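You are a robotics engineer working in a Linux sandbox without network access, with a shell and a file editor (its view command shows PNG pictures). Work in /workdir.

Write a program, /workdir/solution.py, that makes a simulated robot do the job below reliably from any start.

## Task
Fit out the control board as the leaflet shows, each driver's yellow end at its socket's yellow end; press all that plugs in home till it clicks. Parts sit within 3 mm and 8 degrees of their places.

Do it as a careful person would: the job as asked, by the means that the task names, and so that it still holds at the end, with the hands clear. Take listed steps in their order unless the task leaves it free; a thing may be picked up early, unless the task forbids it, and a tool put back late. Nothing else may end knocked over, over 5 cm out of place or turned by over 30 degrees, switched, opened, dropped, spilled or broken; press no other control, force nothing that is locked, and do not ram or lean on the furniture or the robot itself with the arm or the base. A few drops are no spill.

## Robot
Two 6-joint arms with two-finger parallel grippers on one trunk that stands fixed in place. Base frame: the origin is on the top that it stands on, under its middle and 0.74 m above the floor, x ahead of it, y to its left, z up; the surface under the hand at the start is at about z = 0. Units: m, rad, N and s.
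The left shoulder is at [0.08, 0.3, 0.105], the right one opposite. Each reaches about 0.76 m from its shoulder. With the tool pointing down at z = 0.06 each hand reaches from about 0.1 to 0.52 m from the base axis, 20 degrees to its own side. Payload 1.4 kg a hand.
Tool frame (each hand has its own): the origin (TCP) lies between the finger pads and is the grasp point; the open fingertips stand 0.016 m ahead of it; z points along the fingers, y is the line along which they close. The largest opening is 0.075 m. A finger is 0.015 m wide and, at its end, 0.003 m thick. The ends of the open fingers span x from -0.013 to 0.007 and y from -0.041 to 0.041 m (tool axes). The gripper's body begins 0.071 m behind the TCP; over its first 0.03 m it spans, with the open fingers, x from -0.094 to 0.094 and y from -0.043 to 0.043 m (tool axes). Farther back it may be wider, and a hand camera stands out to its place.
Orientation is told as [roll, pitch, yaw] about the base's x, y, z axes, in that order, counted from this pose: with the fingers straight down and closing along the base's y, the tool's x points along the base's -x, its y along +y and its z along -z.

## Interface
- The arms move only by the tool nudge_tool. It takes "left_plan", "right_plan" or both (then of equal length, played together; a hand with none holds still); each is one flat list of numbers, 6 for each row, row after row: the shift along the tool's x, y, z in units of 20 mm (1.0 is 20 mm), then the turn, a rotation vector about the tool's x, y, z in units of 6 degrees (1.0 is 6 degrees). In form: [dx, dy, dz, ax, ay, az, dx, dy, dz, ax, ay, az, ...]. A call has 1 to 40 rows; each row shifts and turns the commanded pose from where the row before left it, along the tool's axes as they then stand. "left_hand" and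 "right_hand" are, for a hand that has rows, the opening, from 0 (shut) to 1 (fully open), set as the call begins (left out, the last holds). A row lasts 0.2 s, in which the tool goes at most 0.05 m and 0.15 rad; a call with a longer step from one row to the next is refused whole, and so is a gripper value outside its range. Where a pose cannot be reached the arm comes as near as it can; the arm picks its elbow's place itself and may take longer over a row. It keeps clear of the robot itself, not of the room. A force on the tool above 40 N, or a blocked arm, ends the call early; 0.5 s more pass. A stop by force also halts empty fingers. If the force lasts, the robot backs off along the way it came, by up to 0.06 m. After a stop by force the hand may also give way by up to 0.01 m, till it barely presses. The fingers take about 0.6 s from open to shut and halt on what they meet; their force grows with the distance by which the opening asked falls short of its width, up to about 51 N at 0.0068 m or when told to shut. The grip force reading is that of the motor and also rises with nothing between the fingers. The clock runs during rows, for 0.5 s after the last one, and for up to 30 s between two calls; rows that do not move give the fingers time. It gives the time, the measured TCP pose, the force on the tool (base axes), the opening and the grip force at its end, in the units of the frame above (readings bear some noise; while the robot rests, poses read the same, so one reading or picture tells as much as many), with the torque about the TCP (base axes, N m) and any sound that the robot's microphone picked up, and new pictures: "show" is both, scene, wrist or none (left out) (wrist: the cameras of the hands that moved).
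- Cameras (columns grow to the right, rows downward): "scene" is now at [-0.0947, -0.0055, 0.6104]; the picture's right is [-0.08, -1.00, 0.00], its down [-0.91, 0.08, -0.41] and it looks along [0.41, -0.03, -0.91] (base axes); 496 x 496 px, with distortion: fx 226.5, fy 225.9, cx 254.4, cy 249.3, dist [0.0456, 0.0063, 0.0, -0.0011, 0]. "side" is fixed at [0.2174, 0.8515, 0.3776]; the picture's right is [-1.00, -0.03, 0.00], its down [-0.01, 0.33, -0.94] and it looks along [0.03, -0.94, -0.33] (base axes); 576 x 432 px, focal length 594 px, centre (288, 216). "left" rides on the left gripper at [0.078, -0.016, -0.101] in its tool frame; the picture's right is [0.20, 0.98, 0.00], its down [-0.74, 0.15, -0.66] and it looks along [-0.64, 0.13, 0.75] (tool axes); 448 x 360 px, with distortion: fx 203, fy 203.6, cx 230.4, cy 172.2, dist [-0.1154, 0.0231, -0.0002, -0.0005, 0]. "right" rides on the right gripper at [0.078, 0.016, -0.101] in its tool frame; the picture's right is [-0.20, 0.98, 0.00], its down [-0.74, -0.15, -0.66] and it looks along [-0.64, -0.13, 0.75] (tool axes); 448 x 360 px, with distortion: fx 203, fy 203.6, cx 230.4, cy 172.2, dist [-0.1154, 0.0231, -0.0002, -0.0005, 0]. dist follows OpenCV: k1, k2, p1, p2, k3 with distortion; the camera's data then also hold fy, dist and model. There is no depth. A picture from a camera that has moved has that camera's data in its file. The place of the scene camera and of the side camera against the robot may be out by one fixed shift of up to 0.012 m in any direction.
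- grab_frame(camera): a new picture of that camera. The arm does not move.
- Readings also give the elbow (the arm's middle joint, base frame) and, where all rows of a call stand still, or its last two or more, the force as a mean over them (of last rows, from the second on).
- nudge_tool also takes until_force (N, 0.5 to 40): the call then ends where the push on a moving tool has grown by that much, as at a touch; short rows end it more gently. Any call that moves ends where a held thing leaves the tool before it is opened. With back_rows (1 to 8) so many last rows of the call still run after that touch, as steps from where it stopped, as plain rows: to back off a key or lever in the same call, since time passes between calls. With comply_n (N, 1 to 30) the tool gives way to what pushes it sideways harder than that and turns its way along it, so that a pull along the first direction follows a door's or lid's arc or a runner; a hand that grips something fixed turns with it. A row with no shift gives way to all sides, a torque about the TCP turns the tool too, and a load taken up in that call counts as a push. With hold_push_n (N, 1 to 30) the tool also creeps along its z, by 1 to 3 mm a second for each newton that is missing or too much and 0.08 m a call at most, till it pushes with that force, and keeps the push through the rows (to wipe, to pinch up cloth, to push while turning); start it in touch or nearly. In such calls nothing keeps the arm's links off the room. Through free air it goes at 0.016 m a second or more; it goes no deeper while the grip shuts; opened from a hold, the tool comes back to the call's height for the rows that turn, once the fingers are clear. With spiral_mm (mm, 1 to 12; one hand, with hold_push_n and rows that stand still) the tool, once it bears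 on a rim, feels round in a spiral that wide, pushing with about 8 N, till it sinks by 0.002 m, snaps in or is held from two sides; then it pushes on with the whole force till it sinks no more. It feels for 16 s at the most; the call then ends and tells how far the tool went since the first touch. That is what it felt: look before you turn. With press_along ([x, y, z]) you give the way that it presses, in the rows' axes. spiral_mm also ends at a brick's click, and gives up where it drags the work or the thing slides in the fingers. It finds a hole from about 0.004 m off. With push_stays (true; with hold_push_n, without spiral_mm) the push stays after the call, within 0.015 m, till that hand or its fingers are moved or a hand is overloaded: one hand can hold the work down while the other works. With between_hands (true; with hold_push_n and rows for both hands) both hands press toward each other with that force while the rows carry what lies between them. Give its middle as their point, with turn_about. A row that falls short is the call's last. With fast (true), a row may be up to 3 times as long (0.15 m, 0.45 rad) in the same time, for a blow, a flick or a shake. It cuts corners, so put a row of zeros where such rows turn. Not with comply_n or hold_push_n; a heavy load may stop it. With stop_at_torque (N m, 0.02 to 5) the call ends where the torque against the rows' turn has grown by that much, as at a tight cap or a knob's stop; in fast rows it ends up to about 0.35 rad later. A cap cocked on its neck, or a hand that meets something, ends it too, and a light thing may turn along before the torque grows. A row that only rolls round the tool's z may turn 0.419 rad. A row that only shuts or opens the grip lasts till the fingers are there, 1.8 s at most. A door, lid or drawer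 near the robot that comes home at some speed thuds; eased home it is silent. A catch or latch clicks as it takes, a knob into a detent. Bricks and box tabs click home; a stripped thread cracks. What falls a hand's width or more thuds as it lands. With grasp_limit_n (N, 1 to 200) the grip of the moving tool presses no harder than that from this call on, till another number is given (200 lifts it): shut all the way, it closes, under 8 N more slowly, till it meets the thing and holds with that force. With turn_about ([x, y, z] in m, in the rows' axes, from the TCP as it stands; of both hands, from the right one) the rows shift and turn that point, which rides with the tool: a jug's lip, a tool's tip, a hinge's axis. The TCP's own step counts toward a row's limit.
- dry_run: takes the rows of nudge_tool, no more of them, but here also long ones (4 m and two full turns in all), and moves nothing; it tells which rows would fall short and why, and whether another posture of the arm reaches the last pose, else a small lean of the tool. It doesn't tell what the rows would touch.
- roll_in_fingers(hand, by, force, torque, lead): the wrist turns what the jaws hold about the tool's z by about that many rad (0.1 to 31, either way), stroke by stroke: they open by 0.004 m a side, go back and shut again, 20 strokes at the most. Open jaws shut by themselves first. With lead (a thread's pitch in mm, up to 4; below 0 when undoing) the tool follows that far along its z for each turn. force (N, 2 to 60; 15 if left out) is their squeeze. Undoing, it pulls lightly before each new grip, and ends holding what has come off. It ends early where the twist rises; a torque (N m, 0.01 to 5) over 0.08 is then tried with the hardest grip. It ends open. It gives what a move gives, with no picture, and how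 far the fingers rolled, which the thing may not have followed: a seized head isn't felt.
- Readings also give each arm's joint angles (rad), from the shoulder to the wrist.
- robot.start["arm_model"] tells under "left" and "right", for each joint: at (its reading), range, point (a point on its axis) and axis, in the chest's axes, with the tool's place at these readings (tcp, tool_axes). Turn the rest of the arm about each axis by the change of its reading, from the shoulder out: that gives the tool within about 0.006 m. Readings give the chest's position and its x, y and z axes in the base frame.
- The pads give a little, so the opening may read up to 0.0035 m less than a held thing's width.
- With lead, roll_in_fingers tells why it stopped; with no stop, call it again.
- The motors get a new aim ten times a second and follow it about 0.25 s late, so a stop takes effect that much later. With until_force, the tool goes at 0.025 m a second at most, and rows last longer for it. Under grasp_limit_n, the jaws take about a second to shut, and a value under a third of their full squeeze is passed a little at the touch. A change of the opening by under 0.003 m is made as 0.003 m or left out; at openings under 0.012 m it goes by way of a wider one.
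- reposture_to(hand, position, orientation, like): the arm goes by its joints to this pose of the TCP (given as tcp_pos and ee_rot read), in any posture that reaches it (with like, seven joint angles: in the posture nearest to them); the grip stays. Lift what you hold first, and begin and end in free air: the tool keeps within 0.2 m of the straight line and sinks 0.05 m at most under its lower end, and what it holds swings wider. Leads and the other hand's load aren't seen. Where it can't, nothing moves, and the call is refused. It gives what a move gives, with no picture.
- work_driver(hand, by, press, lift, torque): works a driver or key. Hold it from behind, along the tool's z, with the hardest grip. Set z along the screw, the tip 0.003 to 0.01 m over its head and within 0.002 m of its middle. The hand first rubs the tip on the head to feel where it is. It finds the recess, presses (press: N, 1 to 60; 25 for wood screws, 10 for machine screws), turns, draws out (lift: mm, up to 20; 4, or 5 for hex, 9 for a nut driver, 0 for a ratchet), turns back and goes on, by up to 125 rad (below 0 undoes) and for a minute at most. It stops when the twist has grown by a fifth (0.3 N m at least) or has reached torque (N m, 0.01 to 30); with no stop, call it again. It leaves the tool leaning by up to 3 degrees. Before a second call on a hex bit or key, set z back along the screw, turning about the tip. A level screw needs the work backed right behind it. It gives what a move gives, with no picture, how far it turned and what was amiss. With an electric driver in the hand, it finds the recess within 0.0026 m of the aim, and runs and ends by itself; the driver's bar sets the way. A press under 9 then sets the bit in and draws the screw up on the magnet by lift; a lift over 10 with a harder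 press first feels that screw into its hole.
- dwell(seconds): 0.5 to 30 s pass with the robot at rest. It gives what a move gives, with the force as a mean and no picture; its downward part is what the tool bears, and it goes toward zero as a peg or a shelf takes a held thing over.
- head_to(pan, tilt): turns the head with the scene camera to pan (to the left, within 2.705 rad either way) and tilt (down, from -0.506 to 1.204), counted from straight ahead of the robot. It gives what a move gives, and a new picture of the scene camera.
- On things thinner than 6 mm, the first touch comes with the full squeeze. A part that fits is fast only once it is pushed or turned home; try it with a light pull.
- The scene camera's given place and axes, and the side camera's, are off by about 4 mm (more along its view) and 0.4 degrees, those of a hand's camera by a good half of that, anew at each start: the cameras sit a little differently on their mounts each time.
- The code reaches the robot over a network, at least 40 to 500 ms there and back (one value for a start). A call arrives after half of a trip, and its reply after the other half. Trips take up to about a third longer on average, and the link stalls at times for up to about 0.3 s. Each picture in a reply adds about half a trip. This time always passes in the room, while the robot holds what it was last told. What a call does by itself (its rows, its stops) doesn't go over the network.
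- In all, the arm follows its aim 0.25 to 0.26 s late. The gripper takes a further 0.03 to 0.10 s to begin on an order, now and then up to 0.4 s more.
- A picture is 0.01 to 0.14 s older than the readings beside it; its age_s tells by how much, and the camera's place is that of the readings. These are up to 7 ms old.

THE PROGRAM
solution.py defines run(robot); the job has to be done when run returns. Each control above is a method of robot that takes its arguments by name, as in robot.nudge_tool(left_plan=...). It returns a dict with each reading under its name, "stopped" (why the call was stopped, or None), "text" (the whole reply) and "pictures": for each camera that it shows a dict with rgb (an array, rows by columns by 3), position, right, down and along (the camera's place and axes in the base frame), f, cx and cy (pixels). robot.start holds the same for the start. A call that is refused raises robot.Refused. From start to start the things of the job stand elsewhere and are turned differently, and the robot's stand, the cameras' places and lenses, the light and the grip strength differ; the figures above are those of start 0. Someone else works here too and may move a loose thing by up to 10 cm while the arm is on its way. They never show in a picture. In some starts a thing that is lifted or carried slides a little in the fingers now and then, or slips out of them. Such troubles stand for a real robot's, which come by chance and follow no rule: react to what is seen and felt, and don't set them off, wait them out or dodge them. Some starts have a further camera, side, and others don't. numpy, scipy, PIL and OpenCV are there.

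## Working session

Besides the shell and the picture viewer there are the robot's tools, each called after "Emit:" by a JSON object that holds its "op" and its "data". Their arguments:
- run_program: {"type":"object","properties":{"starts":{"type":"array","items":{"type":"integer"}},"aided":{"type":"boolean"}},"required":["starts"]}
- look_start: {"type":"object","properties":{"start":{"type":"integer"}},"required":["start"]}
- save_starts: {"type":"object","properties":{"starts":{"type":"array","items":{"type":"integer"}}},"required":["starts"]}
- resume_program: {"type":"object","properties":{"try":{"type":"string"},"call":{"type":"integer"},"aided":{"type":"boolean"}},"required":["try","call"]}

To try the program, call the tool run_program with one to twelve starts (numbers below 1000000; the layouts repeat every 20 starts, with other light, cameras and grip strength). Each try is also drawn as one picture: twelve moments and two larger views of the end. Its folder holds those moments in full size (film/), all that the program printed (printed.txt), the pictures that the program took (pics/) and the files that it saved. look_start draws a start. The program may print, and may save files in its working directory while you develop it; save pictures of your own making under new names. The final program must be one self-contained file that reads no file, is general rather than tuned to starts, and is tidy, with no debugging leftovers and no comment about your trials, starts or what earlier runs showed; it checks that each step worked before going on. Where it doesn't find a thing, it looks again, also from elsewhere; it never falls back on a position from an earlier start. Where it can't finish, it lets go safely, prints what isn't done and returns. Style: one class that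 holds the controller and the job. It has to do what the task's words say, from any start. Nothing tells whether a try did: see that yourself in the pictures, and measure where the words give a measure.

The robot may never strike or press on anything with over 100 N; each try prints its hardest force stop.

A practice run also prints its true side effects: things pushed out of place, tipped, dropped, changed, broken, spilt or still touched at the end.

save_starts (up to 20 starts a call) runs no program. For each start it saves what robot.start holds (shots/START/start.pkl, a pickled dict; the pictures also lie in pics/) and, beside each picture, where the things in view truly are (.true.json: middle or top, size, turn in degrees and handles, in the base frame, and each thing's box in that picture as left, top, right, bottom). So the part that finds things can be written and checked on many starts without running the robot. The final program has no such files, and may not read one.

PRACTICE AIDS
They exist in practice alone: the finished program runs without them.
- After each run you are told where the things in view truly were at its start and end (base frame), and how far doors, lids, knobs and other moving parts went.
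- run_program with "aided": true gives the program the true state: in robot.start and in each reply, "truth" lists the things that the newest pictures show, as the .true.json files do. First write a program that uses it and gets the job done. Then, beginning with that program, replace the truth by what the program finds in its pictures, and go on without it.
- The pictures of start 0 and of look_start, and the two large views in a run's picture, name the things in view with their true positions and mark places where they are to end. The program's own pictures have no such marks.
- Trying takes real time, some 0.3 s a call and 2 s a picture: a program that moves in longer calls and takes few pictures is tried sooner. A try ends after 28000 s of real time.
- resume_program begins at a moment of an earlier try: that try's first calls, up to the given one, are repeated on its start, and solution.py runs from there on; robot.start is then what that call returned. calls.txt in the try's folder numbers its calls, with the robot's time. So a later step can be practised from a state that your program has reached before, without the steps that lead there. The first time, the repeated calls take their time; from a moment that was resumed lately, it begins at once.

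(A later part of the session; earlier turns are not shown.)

```bash
cd /workdir && cat src/e_filter.py src/f_motion.py
```

```text
from d_vision import *


# ---------------------------------------------------------------- the controller and the job

# Errors of an arm in the filter's state: joint offsets, their drift with posture, sag per N m, camera mount, base.
OFFSET, DRIFT, SAG, MOUNT, BASE = (np.arange(k, min(k + 6, 27)) for k in range(0, 27, 6))
DRIFT_SIZE = 0.0025
ARM_ERRORS = np.r_[np.radians([0.8, 0.7, 0.9, 4, 2.2, 3.2]), [DRIFT_SIZE] * 6, np.array([1, 1, 1.5, 3, 5, 5]) * 1e-3,
                   [0.0028] * 3, [0.003] * 3, [0.0025] * 3]
USUAL_SAG = np.array([0, 0.5, 1.5, 3.5, 2, 0]) * 1e-3
FIRST = {'left': 0, 'right': 27, 'scene': 54, 'things': 60}


def arm_scatter(hand):
    """Covariance of an arm's errors: whatever its joints' offsets are, its readings are nearly right at home."""
    home = joints_for(hand, pose(DOWN, [0.4, 0.3 * SIDE[hand], 0.12]))[0]
    mix = np.diag(ARM_ERRORS)
    mix[BASE, :6] = (tool_at(hand, home) - tool_at(hand, home + mix[:6, :6] / 100))[:, :3, 3].T * 100
    return mix @ mix.T


class Setback(Exception):
    """A step did not work; the caller may try it again."""


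class Job:
    """Holds what is known about the robot and the table, moves the arms and fits the parts."""

    def setup(self, robot):
        self.robot = robot
        self.rng = np.random.default_rng(0)
        self.lenses, self.gains, self.things = {}, {}, []
        self.state = np.zeros(FIRST['things'])
        self.cov = np.diag(np.r_[np.zeros(FIRST['scene']), [0.008] * 3, [0.007] * 3] ** 2)
        for hand in HANDS:
            cells = slice(FIRST[hand], FIRST[hand] + len(ARM_ERRORS))
            self.cov[cells, cells] = arm_scatter(hand)
        self.mounts = {h: inv(tool_reading(robot.start, h)) @ camera_reading(robot.start['pictures'][h]) for h in HANDS}
        self.q, self.opening, self.aims, self.fences, self.hints, self.clicks = {}, {}, {}, [], [], 0
        self.balls = {hand: hand_balls(hand, (0.006, 0.014, 0.035)) for hand in HANDS}
        self.close_balls = {hand: hand_balls(hand, (0.004, 0.016, 0.05)) for hand in HANDS}
        self.note(robot.start)
        self.board, self.leaflet = self.add('control board', board_shape()), self.add('leaflet', leaflet_shape())
        self.trays = {hand: self.add('parts board', parts_board_shape(hand)) for hand in HANDS}
        self.steps = leaflet_steps()
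        self.parts = [self.add(step.shape.kind, step.shape) for step in self.steps]

    # ------------------------------------------------------------ the filter

    def add(self, name, shape, **more):
        thing = Record(name=name, shape=shape, X=None, holder=None, cells=np.arange(6) + len(self.state), **more)
        self.state, self.cov = np.pad(self.state, (0, 6)), np.pad(self.cov, (0, 6))
        self.things.append(thing)
        return thing

    def place(self, thing, X, cov, holder=None):
        """Starts the estimate of a thing anew, in the frame of the table or of the hand or board that holds it."""
        thing.X, thing.holder = X, holder
        self.cov[thing.cells], self.cov[:, thing.cells] = 0, 0
        self.loosen(thing, cov)

    def loosen(self, thing, cov):
        self.cov[np.ix_(thing.cells, thing.cells)] += cov

    def note(self, reply):
        """Takes in the readings of a reply."""
        self.reply = reply
        self.clicks += any(sound in str(reply.get('heard')) for sound in ('snap', 'click'))
        for hand in HANDS:
            q = joints_for(hand, tool_reading(reply, hand))[0]
            moved = norm(q - self.q.get(hand, q))
            if moved > 0.002:
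                kept, cells = 0.96 * np.exp(-moved / 0.8), FIRST[hand] + DRIFT
                self.state[cells] *= kept
                self.cov[cells] *= kept
                self.cov[:, cells] *= kept
                self.cov[cells, cells] += (1 - kept ** 2) * DRIFT_SIZE ** 2
            self.q[hand], self.opening[hand] = q, reply[hand + '_gripper_width']

    def joint_errors(self, hand, q, state):
        e = state[..., FIRST[hand]:]
        return e[..., OFFSET] + e[..., DRIFT] + (e[..., SAG] + USUAL_SAG) * gravity_torques(hand, q)

    def links(self, hand, q, state=None):
        """Where the links and the tool truly are at these joint readings."""
        state = self.state if state is None else state
        return shifted(link_frames(hand, q + self.joint_errors(hand, q, state)), state[..., None, FIRST[hand] + BASE])

    def tool(self, hand, state=None):
        return self.links(hand, self.q[hand], state)[..., -1, :, :]

    def joints(self, hand, M):
        """The joint readings at which the tool truly is at these poses, and their room to the limits."""
        true, room = joints_for(hand, shifted(M, -self.state[FIRST[hand] + BASE]))
        q = true - self.joint_errors(hand, true - self.joint_errors(hand, true, self.state), self.state)
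        return q, np.minimum(room, joint_room(q))

    def mount(self, hand, state):
        return twist(state[..., FIRST[hand] + MOUNT], self.mounts[hand][:3, 3]) @ self.mounts[hand]

    def camera(self, view, state=None):
        """The frame in which a measurement is made: that of a picture's camera, or the control board's for a touch."""
        state = self.state if state is None else state
        if view is self.board:
            return self.where(self.board, state)
        if view.name == 'scene':
            return twist(state[..., FIRST['scene']:FIRST['things']], view.given[:3, 3]) @ view.given
        return self.links(view.name, view.q[view.name], state)[..., -1, :, :] @ self.mount(view.name, state)

    def where(self, thing, state=None):
        """A thing's pose in the base frame."""
        X = thing.X
        if state is not None and len(thing.cells):
            X = twist(state[..., thing.cells], carry(X, thing.shape.middle)) @ X
        if thing.holder is None:
            return X
        return (self.tool(thing.holder, state) if thing.holder in HANDS else self.where(self.board, state)) @ X

    def middle(self, thing):
        return carry(self.where(thing), thing.shape.middle)

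    def belief(self, thing, view, state=None, pivot=None):
        """A thing's pose as a camera should see it, how that depends on the state, and how sure it is."""
        state = self.state if state is None else state
        cells = np.unique(np.r_[:FIRST['things'], self.board.cells, thing.cells])
        states = np.tile(state, (len(cells) + 1, 1))
        states[np.arange(len(cells)) + 1, cells] += 1e-4
        X = inv(self.camera(view, states)) @ self.where(thing, states)
        pivot = carry(X[0], thing.shape.middle) if pivot is None else pivot
        J = np.zeros((6, len(state)))
        J[:, cells] = gap(X[1:], X[0], pivot).T / 1e-4
        return Record(X=X[0], pivot=pivot, J=J, cov=J @ self.cov @ J.T + 1e-10 * np.eye(6))

    def fuse(self, thing, view, fit, pivot):
        """Updates the whole state with the fit of one thing in one picture."""
        state = self.state
        for _ in range(3):
            belief = self.belief(thing, view, state, pivot)
            miss = gap(fit.X, belief.X, pivot) + belief.J @ (state - self.state)
            gain = self.cov @ belief.J.T @ np.linalg.inv(np.eye(6) + fit.info @ belief.cov)
            state = self.state + gain @ (fit.pull + fit.info @ miss)
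        self.cov -= gain @ fit.info @ belief.J @ self.cov
        self.state, self.cov = state, (self.cov + self.cov.T) / 2
        for other in self.things:
            if other.X is not None:
                other.X = twist(state[other.cells], carry(other.X, other.shape.middle)) @ other.X
            state[other.cells] = 0

    # ------------------------------------------------------------ pictures

    def view_of(self, name, picture):
        """A picture at full and at half size."""
        views, rgb = [], picture['rgb'].astype(F32) * self.gains.get(name, F32(1))
        for k in (1, 2):
            optics = (picture['f'] / k, picture.get('fy', picture['f']) / k, (picture['cx'] + 0.5) / k - 0.5,
                      (picture['cy'] + 0.5) / k - 0.5, tuple(picture.get('dist', [0] * 5)), rgb.shape[1::-1])
            if optics not in self.lenses:
                self.lenses[optics] = lens_of(*optics)
            views.append(Record(name=name, rgb=rgb, lens=self.lenses[optics], blur=0.65 if k == 1 else 0.4,
                                given=camera_reading(picture), q=dict(self.q), opening=dict(self.opening),
                                open=np.ones(rgb.shape[:2], F32)))
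            rgb = halved(rgb)
        views[0].half = views[1]
        return views[0]

    def balance(self, name, picture):
        """Sets a camera's colour gains so that the wood in its picture has its usual colour."""
        view = self.masked(self.view_of(name, picture))
        px, shown = plan_pixels(view, self.camera(view), 0)
        near = (shown > 0.99)[60:-60, 35:190]
        rgb = cv2.remap(view.rgb, px, None, cv2.INTER_LINEAR)[60:-60, 35:190][near]
        wood = rgb[(rgb[:, 0] > 1.05 * rgb[:, 1]) & (rgb[:, 1] > 1.1 * rgb[:, 2]) & (rgb[:, 0] > 70)]
        self.gains[name] = (np.array(PAINT['wood']) / np.median(wood, 0)).astype(F32)

    def masked(self, view, thing=None, things=None):
        """The view with what the robot and known things cover marked as not open."""
        others = self.others(view, thing, things)
        keys, _ = render(view.half.lens, np.array([(0, 0), view.half.lens.size]), BACKDROP, np.eye(4), others)
        covered = cv2.dilate((keys == 1).astype(np.uint8), np.ones((3, 3), np.uint8))
        view.open = 1 - cv2.resize(covered.astype(F32), view.lens.size)
        return view

    def arm_shapes(self, hand, view=None):
        """An arm and its hand as they stand now, or as they stood for a picture."""
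        frames = self.links(hand, (view or self).q[hand])
        return list(zip(ARM_SHAPES, frames)) + [(hand_shape(hand, (view or self).opening[hand]), frames[-1])]

    def others(self, view, thing=None, things=None):
        """What may hide a thing in a picture, in the camera's frame."""
        shapes = [(t.shape, shifted(self.where(t), -0.003 * Z_AXIS * (t in self.trays.values())))
                  for t in (self.things if things is None else things) if t is not thing and t.X is not None]
        shapes += self.arm_shapes('left', view) + self.arm_shapes('right', view)
        into = inv(self.camera(view))
        return [(shape, into @ X) for shape, X in shapes]

    def sight_fingers(self, view):
        """Learns how the camera sits on its hand from the fingers in its picture."""
        hand = view.name
        fingers = Record(shape=hand_shape(hand, self.opening[hand]), X=np.eye(4), holder=hand, cells=np.arange(0))
        belief = self.belief(fingers, view)
        fit = align(view.half, fingers.shape, belief.X, [], belief, [(4, 10), (2, 8), (0.8, 4)])
        fit = fit and align(view, fingers.shape, fit.X, [], belief, [(0, 6)])
        if fit:
            self.fuse(fingers, view, fit, belief.pivot)

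    def sight_large(self, thing, view):
        """Measures the control board or a parts board in a picture; tells whether it is there, or None if little shows."""
        belief, others, shape = self.belief(thing, view), self.others(view, thing), thing.shape
        px, J = flow(view.lens, carry(belief.X, shape.marks), belief.pivot)
        shown = in_picture(view.lens, px, 5) & (carry(belief.X, shape.marks)[:, 2] > 0.03)
        if shown.sum() < 3:
            return None
        doubt = np.sqrt(np.einsum('nij,jk,nik->n', J, belief.cov, J)[shown].max())
        X = belief.X
        if doubt > 3:
            X = lock(view.half, shape, X, others, belief.cov, belief.pivot, int(min(doubt + 3, 26)))[0]
        X, agree, tried = lock(view, shape, X, others, belief.cov + scatter(0.001, 0.005), belief.pivot, 8)
        seen = agree >= min(5, 1 + len(shape.marks) // 4, 3 if doubt < 4 and 2 * agree >= tried else 5)
        glimpsed = thing is self.board and 2 < tried <= 8 and doubt < 6
        if seen or glimpsed:
            fit = align(view, shape, X, others, belief, [(0, 4)]) if seen else align(view, shape, belief.X, others, belief, [(1, 5), (0, 5)])
        if not (seen or glimpsed) or not fit:
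            if thing is self.board: self.log('large-no', thing.name, view.name, 'doubt', doubt, 'agree', agree, tried)
            return False if tried > 8 else None
        miss = gap(fit.X, belief.X, belief.pivot)
        self.log('large', thing.name, view.name, 'doubt', doubt, 'agree', agree, tried, 'cost', fit.cost, 'miss', miss * 1e3, 'chi', miss @ np.linalg.solve(belief.cov, miss))
        self.fuse(thing, view, fit, belief.pivot)
        return seen or None

    def log(self, *words):
        print(*[np.round(w, 2) if isinstance(w, (float, np.ndarray, np.floating)) else w for w in words], flush=True)
from e_filter import *

JOINT_WEIGHTS = np.array([1, 1, 1, 0.7, 0.7, 0.45])
REST = np.array([0.35, -0.6, 1.75, 1.3, 0, 0])
STILL = [0.0] * 6


class Job(Job):
    # ------------------------------------------------------------ moving

    def held(self, hand):
        return next((t for t in self.things if t.holder == hand), None)

    def walls(self, hand=None, without=()):
        """All that a hand must keep clear of; with no hand, the same without the arms."""
        shapes = [(TABLE, np.eye(4)), (STAND, np.eye(4))] + self.fences
        shapes += self.arm_shapes(OTHER[hand]) if hand else []
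        shapes += [(t.shape, self.where(t)) for t in self.things
                   if t.X is not None and t not in without and t.holder not in set(HANDS) - {OTHER.get(hand)}]
        return joined([walls_of(*shape) for shape in shapes])

    def room(self, hand, q, walls, opening=None, load=True, beyond=0.03):
        """How far an arm, its hand and its load stay off the walls at these joint readings."""
        frames, balls, part = self.links(hand, q), self.balls[hand], self.held(hand)
        points, radii = balls.points + balls.sides * (self.opening[hand] if opening is None else opening), balls.radii
        if load and part:
            points, radii = np.r_[points, carry(part.X, part.shape.skin)], np.pad(radii, (0, len(part.shape.skin)))
        room = clearance(walls, carry(frames[..., -1, :, :], points), radii, beyond)
        for link, heights, radius in ARM_BALLS:
            centres = carry(frames[..., link, :, :], np.outer(heights, Z_AXIS))
            room = np.minimum(room, clearance(walls, centres, radius, beyond))
        return room

    def nudge(self, hand, rows=STILL, opening=None, **options):
        if opening is not None:
            options[hand + '_hand'] = float(np.clip(opening / FULL_OPENING, 0, 1))
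        try:
            self.note(self.robot.nudge_tool(**{hand + '_plan': np.ravel(rows).tolist()}, **options))
        except self.robot.Refused as refusal:
            raise Setback(f'a move was refused: {refusal}')
        for part in filter(None, map(self.held, HANDS)):
            if self.opening[part.holder] < 0.0003:
                part.X = part.holder = None
                raise Setback(f'the {part.name} has slipped out of the fingers')
        return self.reply

    def follow(self, hand, q, **options):
        """Moves along joint readings that begin with the present ones; tells why it stopped early, if it did."""
        rows = rows_for(tool_at(hand, q))
        for first in range(0, len(rows), 40):
            stopped = self.nudge(hand, rows[first:first + 40], **options)['stopped']
            if stopped:
                return stopped
        return None

    def leg(self, hand, start, end, step=0.04, turn=0.14):
        """Joint readings on the straight way between two postures, near enough to each other to be rows."""
        rows = rows_for(tool_at(hand, np.linspace(start, end, 11)))
        count = 10 * max(norm(rows[:, :3]).max() * 0.02 / step, norm(rows[:, 3:]).max() * np.radians(6) / turn)
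        return np.linspace(start, end, int(count) + 2)

    def route(self, hand, goal, margin=0.022):
        """Postures that lead to the goal clear of everything, found on a lazily checked random roadmap."""
        walls, ends = self.walls(hand), np.array([self.q[hand], goal])
        end_room, end_tools = self.room(hand, ends, walls), self.links(hand, ends)[:, -1]

        def clear(q):
            corners = carry(self.links(hand, q)[:, -1], [TIP, (0.09, 0, -0.1), (-0.09, 0, -0.1)])
            away = norm(corners[:, None] - carry(end_tools, [TIP, (0.09, 0, -0.1), (-0.09, 0, -0.1)])).max(-1)
            return self.room(hand, q, walls) > np.minimum(margin, (end_room - 0.002 + 0.15 * away).min(1))

        if clear(self.leg(hand, *ends, 0.012, 0.07)).all():
            return ends
        backed = [shifted(M, way * far) for M in end_tools for far in (0.03, 0.07)
                  for way in (Z_AXIS, -M[:3, 2], unit(Z_AXIS - M[:3, 2] + 1e-3))]
        backed, reach = self.joints(hand, np.array(backed))
        for spread in (0.35, 0.7):
            nodes = ends[0] + self.rng.random((120, 1)) * (ends[1] - ends[0]) + spread * self.rng.normal(size=(120, 6))
            nodes = np.r_[backed[reach > 0.03], np.clip(nodes, JOINT_LOW + 0.1, JOINT_HIGH - 0.1)]
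            nodes = np.r_[ends, nodes[clear(nodes)][:60]]
            cost, checked = norm((nodes[:, None] - nodes) * JOINT_WEIGHTS) + 0.1, set()
            for _ in range(150):
                way = cheapest_way(cost)
                if way is None:
                    break
                for a, b in sorted(set(zip(way, way[1:])) - checked):
                    if not clear(self.leg(hand, nodes[a], nodes[b], 0.012, 0.07)).all():
                        cost[a, b] = cost[b, a] = np.inf
                        break
                    checked.add((a, b))
                else:
                    return nodes[way]
        return None

    def travel(self, hand, goal, postures=None):
        """Goes to a posture by a clear way."""
        for _ in range(2):
            postures = self.route(hand, goal) if postures is None else postures
            if postures is None:
                raise Setback(f'the {hand} hand finds no clear way')
            path = np.concatenate([self.leg(hand, a, b) for a, b in zip(postures, postures[1:])])
            stopped, postures = self.follow(hand, path), None
            if stopped:
                raise Setback(f'the {hand} hand was stopped: {stopped}')
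            if norm(rows_for(tool_at(hand, np.array([self.q[hand], goal])))[0]) < 1:
                return
        raise Setback(f'the {hand} hand falls short of its goal')

    def rest(self, hand):
        goal = REST * [SIDE[hand], 1, 1, 1, 1, 1]
        if norm(self.q[hand] - goal) > 0.2:
            self.travel(hand, goal)

    def slide(self, hand, M, step=0.015, **options):
        """Moves the tool straight to a pose."""
        q, _ = self.joints(hand, straight(self.tool(hand), M, step))
        return self.follow(hand, q, **options)

    def ease(self, hand):
        """Takes the push off a hand."""
        if hand in self.aims:
            self.follow(hand, self.leg(hand, self.aims.pop(hand), self.q[hand], 0.02, 0.08))

    def settle(self, hand, M, within=0.0005, tries=4):
        """Moves the tool straight to a pose and makes up for what its soft joints leave; tells how far off it ends."""
        owed, miss = 0, np.zeros(6)
        for k in range(tries):
            miss, before = gap(M, self.tool(hand), M[:3, 3]), miss
            if norm(miss[:3]) + 0.02 * norm(miss[3:]) < within:
                break
            if k > 1 and norm(miss[:3]) > max(0.0035, 2 * norm((miss - before)[:3])):
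                self.aims[hand] = self.q[hand] + owed
                self.ease(hand)
                break
            stopped = self.slide(hand, M)
            if stopped:
                raise Setback(f'the {hand} hand was stopped: {stopped}')
            owed += self.joints(hand, M)[0] - self.q[hand]
        miss = gap(M, self.tool(hand), M[:3, 3])
        self.log('settle', hand, k, miss * 1e3)
        return norm(miss[:3])

    def back_off(self, hand):
        """Takes the push off a hand and draws it away from what it is close to."""
        self.ease(hand)
        M, part, walls = self.tool(hand), self.held(hand), self.walls(hand)
        if self.room(hand, self.q[hand], walls) < 0.01:
            ways = unit([Z_AXIS, -M[:3, 2], Z_AXIS - 0.99 * M[:3, 2], self.where(part)[:3, 2] if part else Z_AXIS])
            paths = shifted(M, ways[:, None] * np.linspace(0.003, 0.03, 8)[:, None])
            q, reach = self.joints(hand, paths)
            self.slide(hand, paths[np.argmax(self.room(hand, q, walls).sum(1) - (reach.min(1) < 0)), -1])

    def viewpoint(self, hand, spot, near, far, cost, target=None, top=-0.6, count=4000):
        """Goes to a posture whose camera sees the spot; cost rates the directions and distances it is seen from."""
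        side, distance = unit(self.rng.normal(size=(count, 3))), self.rng.uniform(near, far, count)
        ray = np.c_[self.rng.uniform(-0.5, 0.5, count), self.rng.uniform(top, -0.25, count), np.ones(count)]
        R = facing(-side) @ spin(Z_AXIS, self.rng.uniform(-np.pi, np.pi, count)) @ np.swapaxes(facing(ray), 1, 2)
        q, reach = self.joints(hand, pose(R, spot + side * distance[:, None]) @ inv(self.mount(hand, self.state)))
        total = cost(side, distance) + 0.25 * norm((q - self.q[hand]) * JOINT_WEIGHTS)
        order = [k for k in np.argsort(total) if reach[k] > 0.08 and np.isfinite(total[k])]
        walls, screens = self.walls(hand), self.walls(hand, [target])
        for first in range(0, len(order), 25):
            some = np.array(order[first:first + 25])
            sight = spot + side[some, None] * np.geomspace(0.01 if target else 0.18 * distance[some], distance[some], 24).T[..., None]
            for k in some[(self.room(hand, q[some], walls) > 0.02) & (clearance(screens, sight) > 0.002)][:2]:
                postures = self.route(hand, q[k])
                if postures is not None:
                    self.travel(hand, q[k], postures)
                    return side[k]
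        raise Setback(f'the {hand} camera cannot see the spot')
```

```bash
cd /workdir && cat src/g_survey.py src/h_parts.py
```

```text
from f_motion import *

GROUNDS = [PAINT[name] for name in ('wood', 'grain', 'ply', 'paper')]
ON_TABLE = scatter([0.01, 0.01, 1e-4], [5e-4, 5e-4, 0.05])
PLAN_X, PLAN_Y = np.meshgrid(*map(np.arange, PLAN_LOW, PLAN_HIGH, [PLAN_CELL] * 2))


class Job(Job):
    # ------------------------------------------------------------ looking round

    def snap(self, name):
        """A new picture from a camera at rest."""
        if name == 'scene':
            return self.view_of(name, self.robot.grab_frame(camera=name)['pictures'][name])
        return self.view_of(name, self.nudge(name, show='wrist')['pictures'][name])

    def plan(self, views, height, paints, grounds=GROUNDS):
        return plan_of([(view, self.camera(view)) for view in views], height, paints, grounds)

    def find_board(self, view):
        """Searches a whole picture for the control board; tells whether it was found."""
        paints, before = ['pcb', 'black', 'yellow', 'case'], (self.board.X, self.cov.copy())
        plan = self.plan([self.masked(view, things=[self.leaflet])], 0.046, paints)
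        for _, X in plan_search(plan, self.board.shape, paints, np.arange(60) * np.pi / 30)[:4]:
            self.place(self.board, X, ON_TABLE)
            if self.sight_large(self.board, view):
                return True
        self.board.X, self.cov = before
        return False

    def sight_board(self, view):
        """Measures the control board in a picture; if it has been moved, it is searched for and the step is given up."""
        seen = self.sight_large(self.board, view)
        if seen is False:
            scene = self.snap('scene')
            if not self.sight_large(self.board, scene) and (self.find_board(scene) or self.find_board(view)):
                raise Setback('the control board has been moved')
        return seen

    def find_leaflet(self, view):
        plan = np.clip(3 * self.plan([self.masked(view, self.leaflet)], 0, ['paper'], GROUNDS[:3]), -1, 1)
        plan[PLAN_X < self.board.X[0, 3] + 0.06] = 0
        found = plan_search(np.concatenate([plan, -plan], -1), LEAFLET_FOOT, ['paper', 'wood'], np.radians(np.arange(-20, 21, 2)))
        self.place(self.leaflet, shifted(found[0][1], -0.008 * X_AXIS), 0)

    def from_above(self, hand, spot):
        """A picture of a spot on the table from well above."""
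        self.viewpoint(hand, np.array([*spot, 0.035]), 0.22, 0.32, lambda side, far: 4 * (1 - side[:, 2]) + 3 * far)
        return self.snap(hand)

    def overview(self, hand):
        """Pictures that cover a hand's side of the table; the arm is calibrated on the control board meanwhile."""
        views = [self.from_above(hand, self.board.X[:2, 3])]
        self.sight_board(views[0])
        for x, out in ((0.2, 0.17), (0.42, 0.2), (0.42, 0.38), (0.22, 0.38)):
            views.append(self.from_above(hand, self.rng.normal((x, self.board.X[1, 3] + SIDE[hand] * out), 0.01)))
            self.sight_large(self.board, views[-1])
        return [self.masked(view, things=[self.board, self.leaflet]) for view in views]

    def find_tray(self, hand, views):
        """Finds a parts board by its pink holders."""
        tray = self.trays[hand]
        plan = self.plan(views, 0.018, ['pink', 'ply'], [PAINT[name] for name in ('wood', 'grain', 'paper', 'orange', 'scarlet')])
        plan[..., 0] = 4 * np.maximum(plan[..., 0] - np.maximum(plan[..., 1], 0), -0.2)
        plan[..., 1] = 0.3 * np.clip(plan[..., 1], -0.3, 0.3)
        plan[SIDE[hand] * (PLAN_Y - self.board.X[1, 3]) < 0] = 0
        found = plan_search(plan, tray.shape, ['pink', 'ply'], np.radians(np.arange(-120, -59, 2)))
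        if tray.X is not None and norm(carry(found[0][1], tray.shape.marks) - carry(tray.X, tray.shape.marks)).max() > 0.025:
            self.forget_loose()
        self.place(tray, found[0][1], ON_TABLE)

    def forget_loose(self):
        for part in self.parts:
            if part.holder is None:
                part.X = None

    def fence_in(self, tall, spots=()):
        """Keeps the arms over the table, above a height while it is unknown what stands there, and off some spots."""
        y = self.board.X[1, 3] / MM
        walls = [block((-300, 900), (y - 900, y - 640), (0, 900)), block((-300, 900), (y + 640, y + 900), (0, 900))]
        walls += [block(span(spot[0] / MM, 28), span(spot[1] / MM, 28), (0, 45)) for spot in spots]
        self.fences = [(solid(walls + [block((130, 800), (-900, 900), (-10, tall / MM))]), np.eye(4))]

    def first_look(self):
        """Sets the cameras' colours and finds the control board and the leaflet; tells whether it could."""
        for name in ('scene', *HANDS):
            self.balance(name, self.robot.start['pictures'][name])
        scene = self.view_of('scene', self.robot.start['pictures']['scene'])
        for pan, tilt in ((0, 1.0), (0.3, 1.1), (-0.3, 1.1), (0, 1.15)):
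            if self.find_board(scene):
                self.find_leaflet(scene)
                return True
            scene = self.view_of('scene', self.robot.head_to(pan=pan, tilt=tilt)['pictures']['scene'])
        return False

    def survey(self):
        """Pictures of the whole table, in which the parts boards are found."""
        self.fence_in(0.065)
        for hand in HANDS:
            self.rest(hand)
        sweep = [self.masked(self.snap('scene'), things=[self.board, self.leaflet])]
        for hand in HANDS:
            views = self.overview(hand)
            mean = dict(self.reply['pictures'][hand], rgb=np.mean([view.rgb for view in views], 0) / self.gains[hand])
            self.sight_fingers(self.view_of(hand, mean))
            self.find_tray(hand, views + sweep[:1])
            for view in views:
                self.sight_large(self.trays[hand], view)
            sweep += views
            self.rest(hand)
        self.fence_in(0)
        return sweep
from g_survey import *

SIGNS = dict(blue=1, red=1, scarlet=1, green=1, orange=1, purple=1, yellow=1, black=0.5, ivory=0.25)
QUARTER_TURNS = turn_of((spin(Z_AXIS, np.arange(4)[:, None] * np.pi / 2) @ facing(np.r_[np.eye(3), -np.eye(3)])).reshape(-1, 3, 3))
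BEDS = [PAINT[name] for name in ('wood', 'grain', 'ply', 'pink')]
BOARD_BEDS = BEDS + [PAINT[name] for name in ('pcb', 'terminal', 'black', 'case', 'yellow', 'cream', 'steel')]


def lying(shape, X):
    """How like a pose is to one in which the shape usually lies, from 0 to 1."""
    return max(0, (shape.ups @ X[2, :3]).max()) ** 20


def alike(a, b):
    return a.shape is b.shape and any(norm(turn_of((inv(a.X) @ b.X @ twin)[:3, :3])) < 0.5 for twin in a.shape.twins)


def distinct(ideas):
    """The best idea of each sort, the best first."""
    ideas = sorted(ideas, key=lambda idea: -idea.value)
    return [idea for k, idea in enumerate(ideas) if not any(alike(idea, better) for better in ideas[:k])]


class Job(Job):
    # ------------------------------------------------------------ finding the parts

    def aboard(self, spot):
        """Whether a spot lies over the control board."""
        return bool((abs(carry(inv(self.board.X), spot)[:2]) < (0.125, 0.085)).all())

    def known(self, aboard):
        """The things whose place is known, but for those on which parts are looked for."""
        return [t for t in self.things if t.X is not None and t not in [*self.trays.values()] + [self.board] * aboard]

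    def marked(self, view, aboard):
        """The view with the signs of unknown parts on the table, or on the control board."""
        signs = np.clip(evidence(view.rgb, list(SIGNS), BOARD_BEDS if aboard else BEDS) - 0.5, 0, 1)
        view.signs = (signs * np.array([*SIGNS.values()], F32)).max(-1) * self.masked(view, things=self.known(aboard)).open
        return view

    def shot(self, view, spot, thing=None, radius=0.028):
        into = inv(self.camera(view))
        return Record(view=view, into=into, others=self.others(view, thing), grain=carry(into, spot)[2] / view.lens.f / MM,
                      grounds=[*grounds_round(view, carry(into, spot), radius), PAINT['pink']])

    def centred(self, views, spot):
        """The middle of what all pictures show near a spot."""
        steps = np.arange(-0.03, 0.031, 0.003)
        grid = np.stack(np.meshgrid(spot[0] + steps, spot[1] + steps, steps + 0.031 + 0.04 * self.aboard(spot)), -1).reshape(21, -1, 3)
        mass = 1
        for view in views:
            px = pixels(view.lens, carry(inv(self.camera(view)), grid)).astype(F32)
            mass = mass * (0.02 + cv2.remap(blur(np.minimum(view.signs, 0.7), 1), px, None, cv2.INTER_LINEAR))
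        for _ in range(6):
            weight = mass * np.exp(-(norm(grid - spot) / 0.02) ** 2)
            spot = np.tensordot(weight, grid) / weight.sum()
        return spot

    def worth(self, shots, shape, poses, reach=0):
        """The evidence for a shape in mm2 a picture, and the poses shifted to where it is best."""
        total, moved = 0, []
        for shot, X in zip(shots, poses):
            Y, value, _ = merit(shot.view, shape, shot.into @ X, shot.others, shot.grounds, reach)
            total += value * shot.grain ** 2
            moved.append(inv(shot.into) @ Y)
        return total / len(shots), moved

    def placed(self, shots, shape, X):
        """An idea of what lies where: a turned shape, shifted onto the pictures."""
        value, poses = self.worth(shots, shape, [X] * len(shots), 5)
        middles = carry(np.array(poses), shape.middle)
        rays = unit(middles - [inv(shot.into)[:3, 3] for shot in shots])
        across = 1.02 * np.eye(3) - rays[:, :, None] * rays[:, None]
        middle = np.linalg.solve(across.sum(0), np.einsum('nij,nj->i', across, middles))
        return Record(value=value * len(shots) + 150 * lying(shape, X), shape=shape, X=shifted(poses[0], middle - middles[0]))

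    def refined(self, shots, idea, softs=(1.2,) * 4 + (0.5,) * 3 + (0,) * 4, flat=False):
        """An idea fitted closely, and rated by its colours, its edges and how flat it lies."""
        shape, X, edges = idea.shape, idea.X, 0
        if flat:
            up = X[:3, :3] @ shape.ups[np.argmax(shape.ups @ X[2, :3])]
            X = twist(np.r_[0, 0, 0, np.cross(up, Z_AXIS)], carry(X, shape.middle)) @ X
        X, poses, cov = align_all(shots, shape, X, softs, 0.002 if flat else 0.4)
        for shot, Y in zip(shots, poses):
            middle = carry(shot.into @ Y, shape.middle)
            fit = compare(shot.view, shape, shot.into @ Y, shot.others, middle, 0)
            edges += fit.edges * shot.grain if fit else 0
        colour = self.worth(shots, shape, poses)[0]
        return Record(value=colour * len(shots) + 0.4 * edges + 150 * lying(shape, X), shape=shape, X=X, colour=colour, edges=edges)

    def recognise(self, views, spot, shapes):
        """What lies at the spot, and by how much that idea beats any other."""
        spot = self.centred(views, spot)
        shots = [self.shot(view, spot) for view in views]
        ideas = [self.placed(shots, shape, inv(shot.into) @ X) for shape in shapes for shot in shots[-2:]
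                 for X in guesses(shot.view, shape, carry(shot.into, spot), shot.grounds, shot.into[:3, 2], 3)]
        ideas = distinct([self.refined(shots, idea) for idea in distinct(ideas)[:5]])
        best = ideas[0]
        turned = [self.placed(shots, shape, best.X @ twist(np.r_[0, 0, 0, turn], shape.core))
                  for shape in shapes if shape.kind == best.shape.kind for turn in QUARTER_TURNS]
        ideas = distinct(ideas + [self.refined(shots, idea) for idea in distinct(turned)[:7] if not alike(idea, best)])
        ideas = distinct(ideas + [self.refined(shots, ideas[0], [0.5] * 3 + [0] * 7, flat) for flat in (False, True)])
        ideas[0].lead = ideas[0].value - max([0] + [idea.value for idea in ideas[1:]])
        ideas[0].ideas = ideas
        return ideas[0]

    def floors(self, *more):
        return joined([walls_of(TABLE, np.eye(4))] + [walls_of(t.shape, t.X) for t in (*self.trays.values(), *more)])

    def lay(self, part, X):
        """Takes a part to lie at a pose, at the height at which it rests on what is under it."""
        shape, lifts = part.shape, np.arange(-0.003, 0.007, 0.00025)
        if shape.kind == 'stick' and X[2, 1] < 0:
            X = X @ HALF_TURN
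        middle, points = carry(X, shape.middle), carry(X, shape.skin[(shape.skin[:, 2] >= 0) | (X[2, 2] < 0.9)])
        points = middle + (points - middle) * (1 if shape.kind == 'bridge' else [0.7, 0.7, 1])
        clear = clearance(self.floors(self.board), points + lifts[:, None, None] * Z_AXIS) > -0.0001
        rests = clear[-1] and not clear[0]
        self.place(part, shifted(X, rests * lifts[clear.argmax()] * Z_AXIS),
                   scatter([0.002, 0.002, 0.0007 if rests else 0.002], np.array([0.04, 0.04, 0.06]) * min(1, 0.04 / shape.radius)))

    def forget(self, part):
        """Gives up the estimate of a part; the search for it will begin where it was."""
        self.hints.append(self.middle(part))
        part.X = part.holder = None

    def find_bridge(self, bridge, views):
        """Finds the bridge, however it lies, in pictures from above."""
        shape, paints = bridge.shape, ['grey', 'black']
        plan = self.plan(views, 0.033, paints, BEDS) * self.area()[..., None]
        found = [plan_search(plan, shape, paints, np.arange(45) * np.pi / 22.5, spin(X_AXIS, roll))[0][1]
                 for roll in np.arange(5) * np.pi / 4]
        spot = np.median(carry(np.array(found), shape.middle), 0)
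        shots = [Record(view=view, into=inv(self.camera(view)), others=self.others(view, bridge), grounds=BEDS, grain=1)
                 for view in views]
        shots = sorted(shots, key=lambda shot: -self.worth([shot], shape, found[:1], 10)[0])[:3]
        ideas = [self.refined(shots, self.placed(shots, shape, shifted(X, 0.004 * Z_AXIS)), [3] * 5 + [1.5] * 5 + [0.5] * 5)
                 for X in found]
        best = max(ideas, key=lambda idea: idea.value)
        self.log('bridge', [int(i.value) for i in ideas], best.X[:3, 3], best.X[2, :3])
        if best.value > 1000:
            self.lay(bridge, best.X)

    def area(self):
        """The cells of the plan where parts may lie."""
        return (PLAN_X > 0.125) & (PLAN_X < 0.6) & (abs(PLAN_Y - self.board.X[1, 3]) < 0.56)

    def blobs(self, views, aboard):
        """Spots on the table, or on the control board, where the pictures show something unknown; the clearest first."""
        maps, strength, height = [self.marked(view, aboard).signs for view in views], 0, 0
        for level in (0.047, 0.057, 0.07) if aboard else (0.005, 0.015, 0.025, 0.04):
            total, weight = 0, 0.5
            for view, signs in zip(views, maps):
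                px, shown = plan_pixels(view, self.camera(view), level)
                total, weight = total + cv2.remap(signs, px, None, cv2.INTER_LINEAR) * shown, weight + shown
            mean = blur((total / weight).astype(F32), 1.3) * self.area()
            height, strength = np.where(mean > strength, level, height), np.maximum(mean, strength)
        peaks = np.flatnonzero((strength == cv2.dilate(strength, np.ones((9, 9), np.uint8))) & (strength > 0.05))
        peaks = peaks[np.argsort(-strength.flat[peaks])]
        spots = np.c_[PLAN_X.flat[peaks], PLAN_Y.flat[peaks], height.flat[peaks]]
        return [spot for spot in spots if self.aboard(spot) == aboard and self.vacant(spot)]

    def vacant(self, spot):
        """Whether a spot lies clear of all that is known."""
        known = joined([walls_of(t.shape, self.where(t)) for t in self.known(self.aboard(spot))])
        return clearance(known, spot + np.outer([0, 0.008], Z_AXIS)) > 0.008

    def identify(self, spot):
        """Looks at a spot from several sides till it is clear which of the missing parts lies there, and how."""
        hand, aboard, views, sides, idea = HANDS[int(spot[1] < 0)], self.aboard(spot), [], [], None
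        missing = {id(part.shape): part for part in self.parts if part.X is None and part.shape.kind != 'bridge'}

        def cost(side, far):
            if not sides:
                return 1.5 * (1 - side[:, 2]) + 8 * far
            total = 3 * np.maximum((side @ np.array(sides).T).max(1) - 0.55, 0) + 4 * np.maximum(0.5 - side[:, 2], 0) + 8 * far
            return total - (abs(side @ idea.X[:3, 0]) if idea else 0)

        self.rest(OTHER[hand])
        for _ in range(4):
            sides.append(self.viewpoint(hand, spot, 0.11, 0.19, cost))
            views.append(self.snap(hand))
            for thing in (self.board, self.trays[hand]):
                self.sight_large(thing, views[-1])
            view = self.marked(views[-1], aboard)
            seen = carry(inv(self.camera(view)), spot)
            near = crop(view.signs, window_of(view.lens, seen[None], 0.022 * view.lens.f / seen[2]))
            if near.sum() * (seen[2] / view.lens.f / MM) ** 2 < 25:
                return
            if len(views) > 1:
                idea = self.recognise(views, spot, [part.shape for part in missing.values()])
                self.log('idea', spot * 1e3, len(views), idea.shape.kind, idea.shape.colour, int(idea.value), int(idea.lead), idea.X[2, :3])
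                if idea.value < 90 * len(views):
                    return
                spot = carry(idea.X, idea.shape.middle)
                if idea.lead > 120 and idea.value > 200 * len(views):
                    break
        if idea.value > 120 * len(views):
            self.lay(missing[id(idea.shape)], idea.X)

    def examine(self, spots):
        """Identifies what lies at these spots, as long as parts are missing."""
        while spots and any(part.X is None for part in self.parts[:-1]):
            spot = spots.pop(0)
            self.fence_in(0, [other for other in spots[:12] if norm(other - spot) > 0.03])
            with suppress(Setback):
                self.identify(spot)
            spots = [other for other in spots if self.vacant(other)]
        self.fence_in(0)

    def find_parts(self, shape):
        """Looks for the parts whose place is not known, till one more of this shape is found."""
        def missing():
            return sum(part.X is None and part.shape is shape for part in self.parts)

        before, hints, self.hints = missing(), self.hints, []
        self.examine([spot for spot in hints if spot[2] < 0.04 + 0.05 * self.aboard(spot)])
        if missing() < before:
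            return
        views, bridge = self.survey(), self.parts[-1]
        if bridge.X is None:
            self.find_bridge(bridge, views)
        self.examine(self.blobs(views, False)[:24])
        if missing() >= before:
            self.examine(self.blobs(views, True)[:4])
        if missing() >= before:
            self.forget_loose()
            raise Setback(f'the {shape.colour} {shape.kind} is not found')
```

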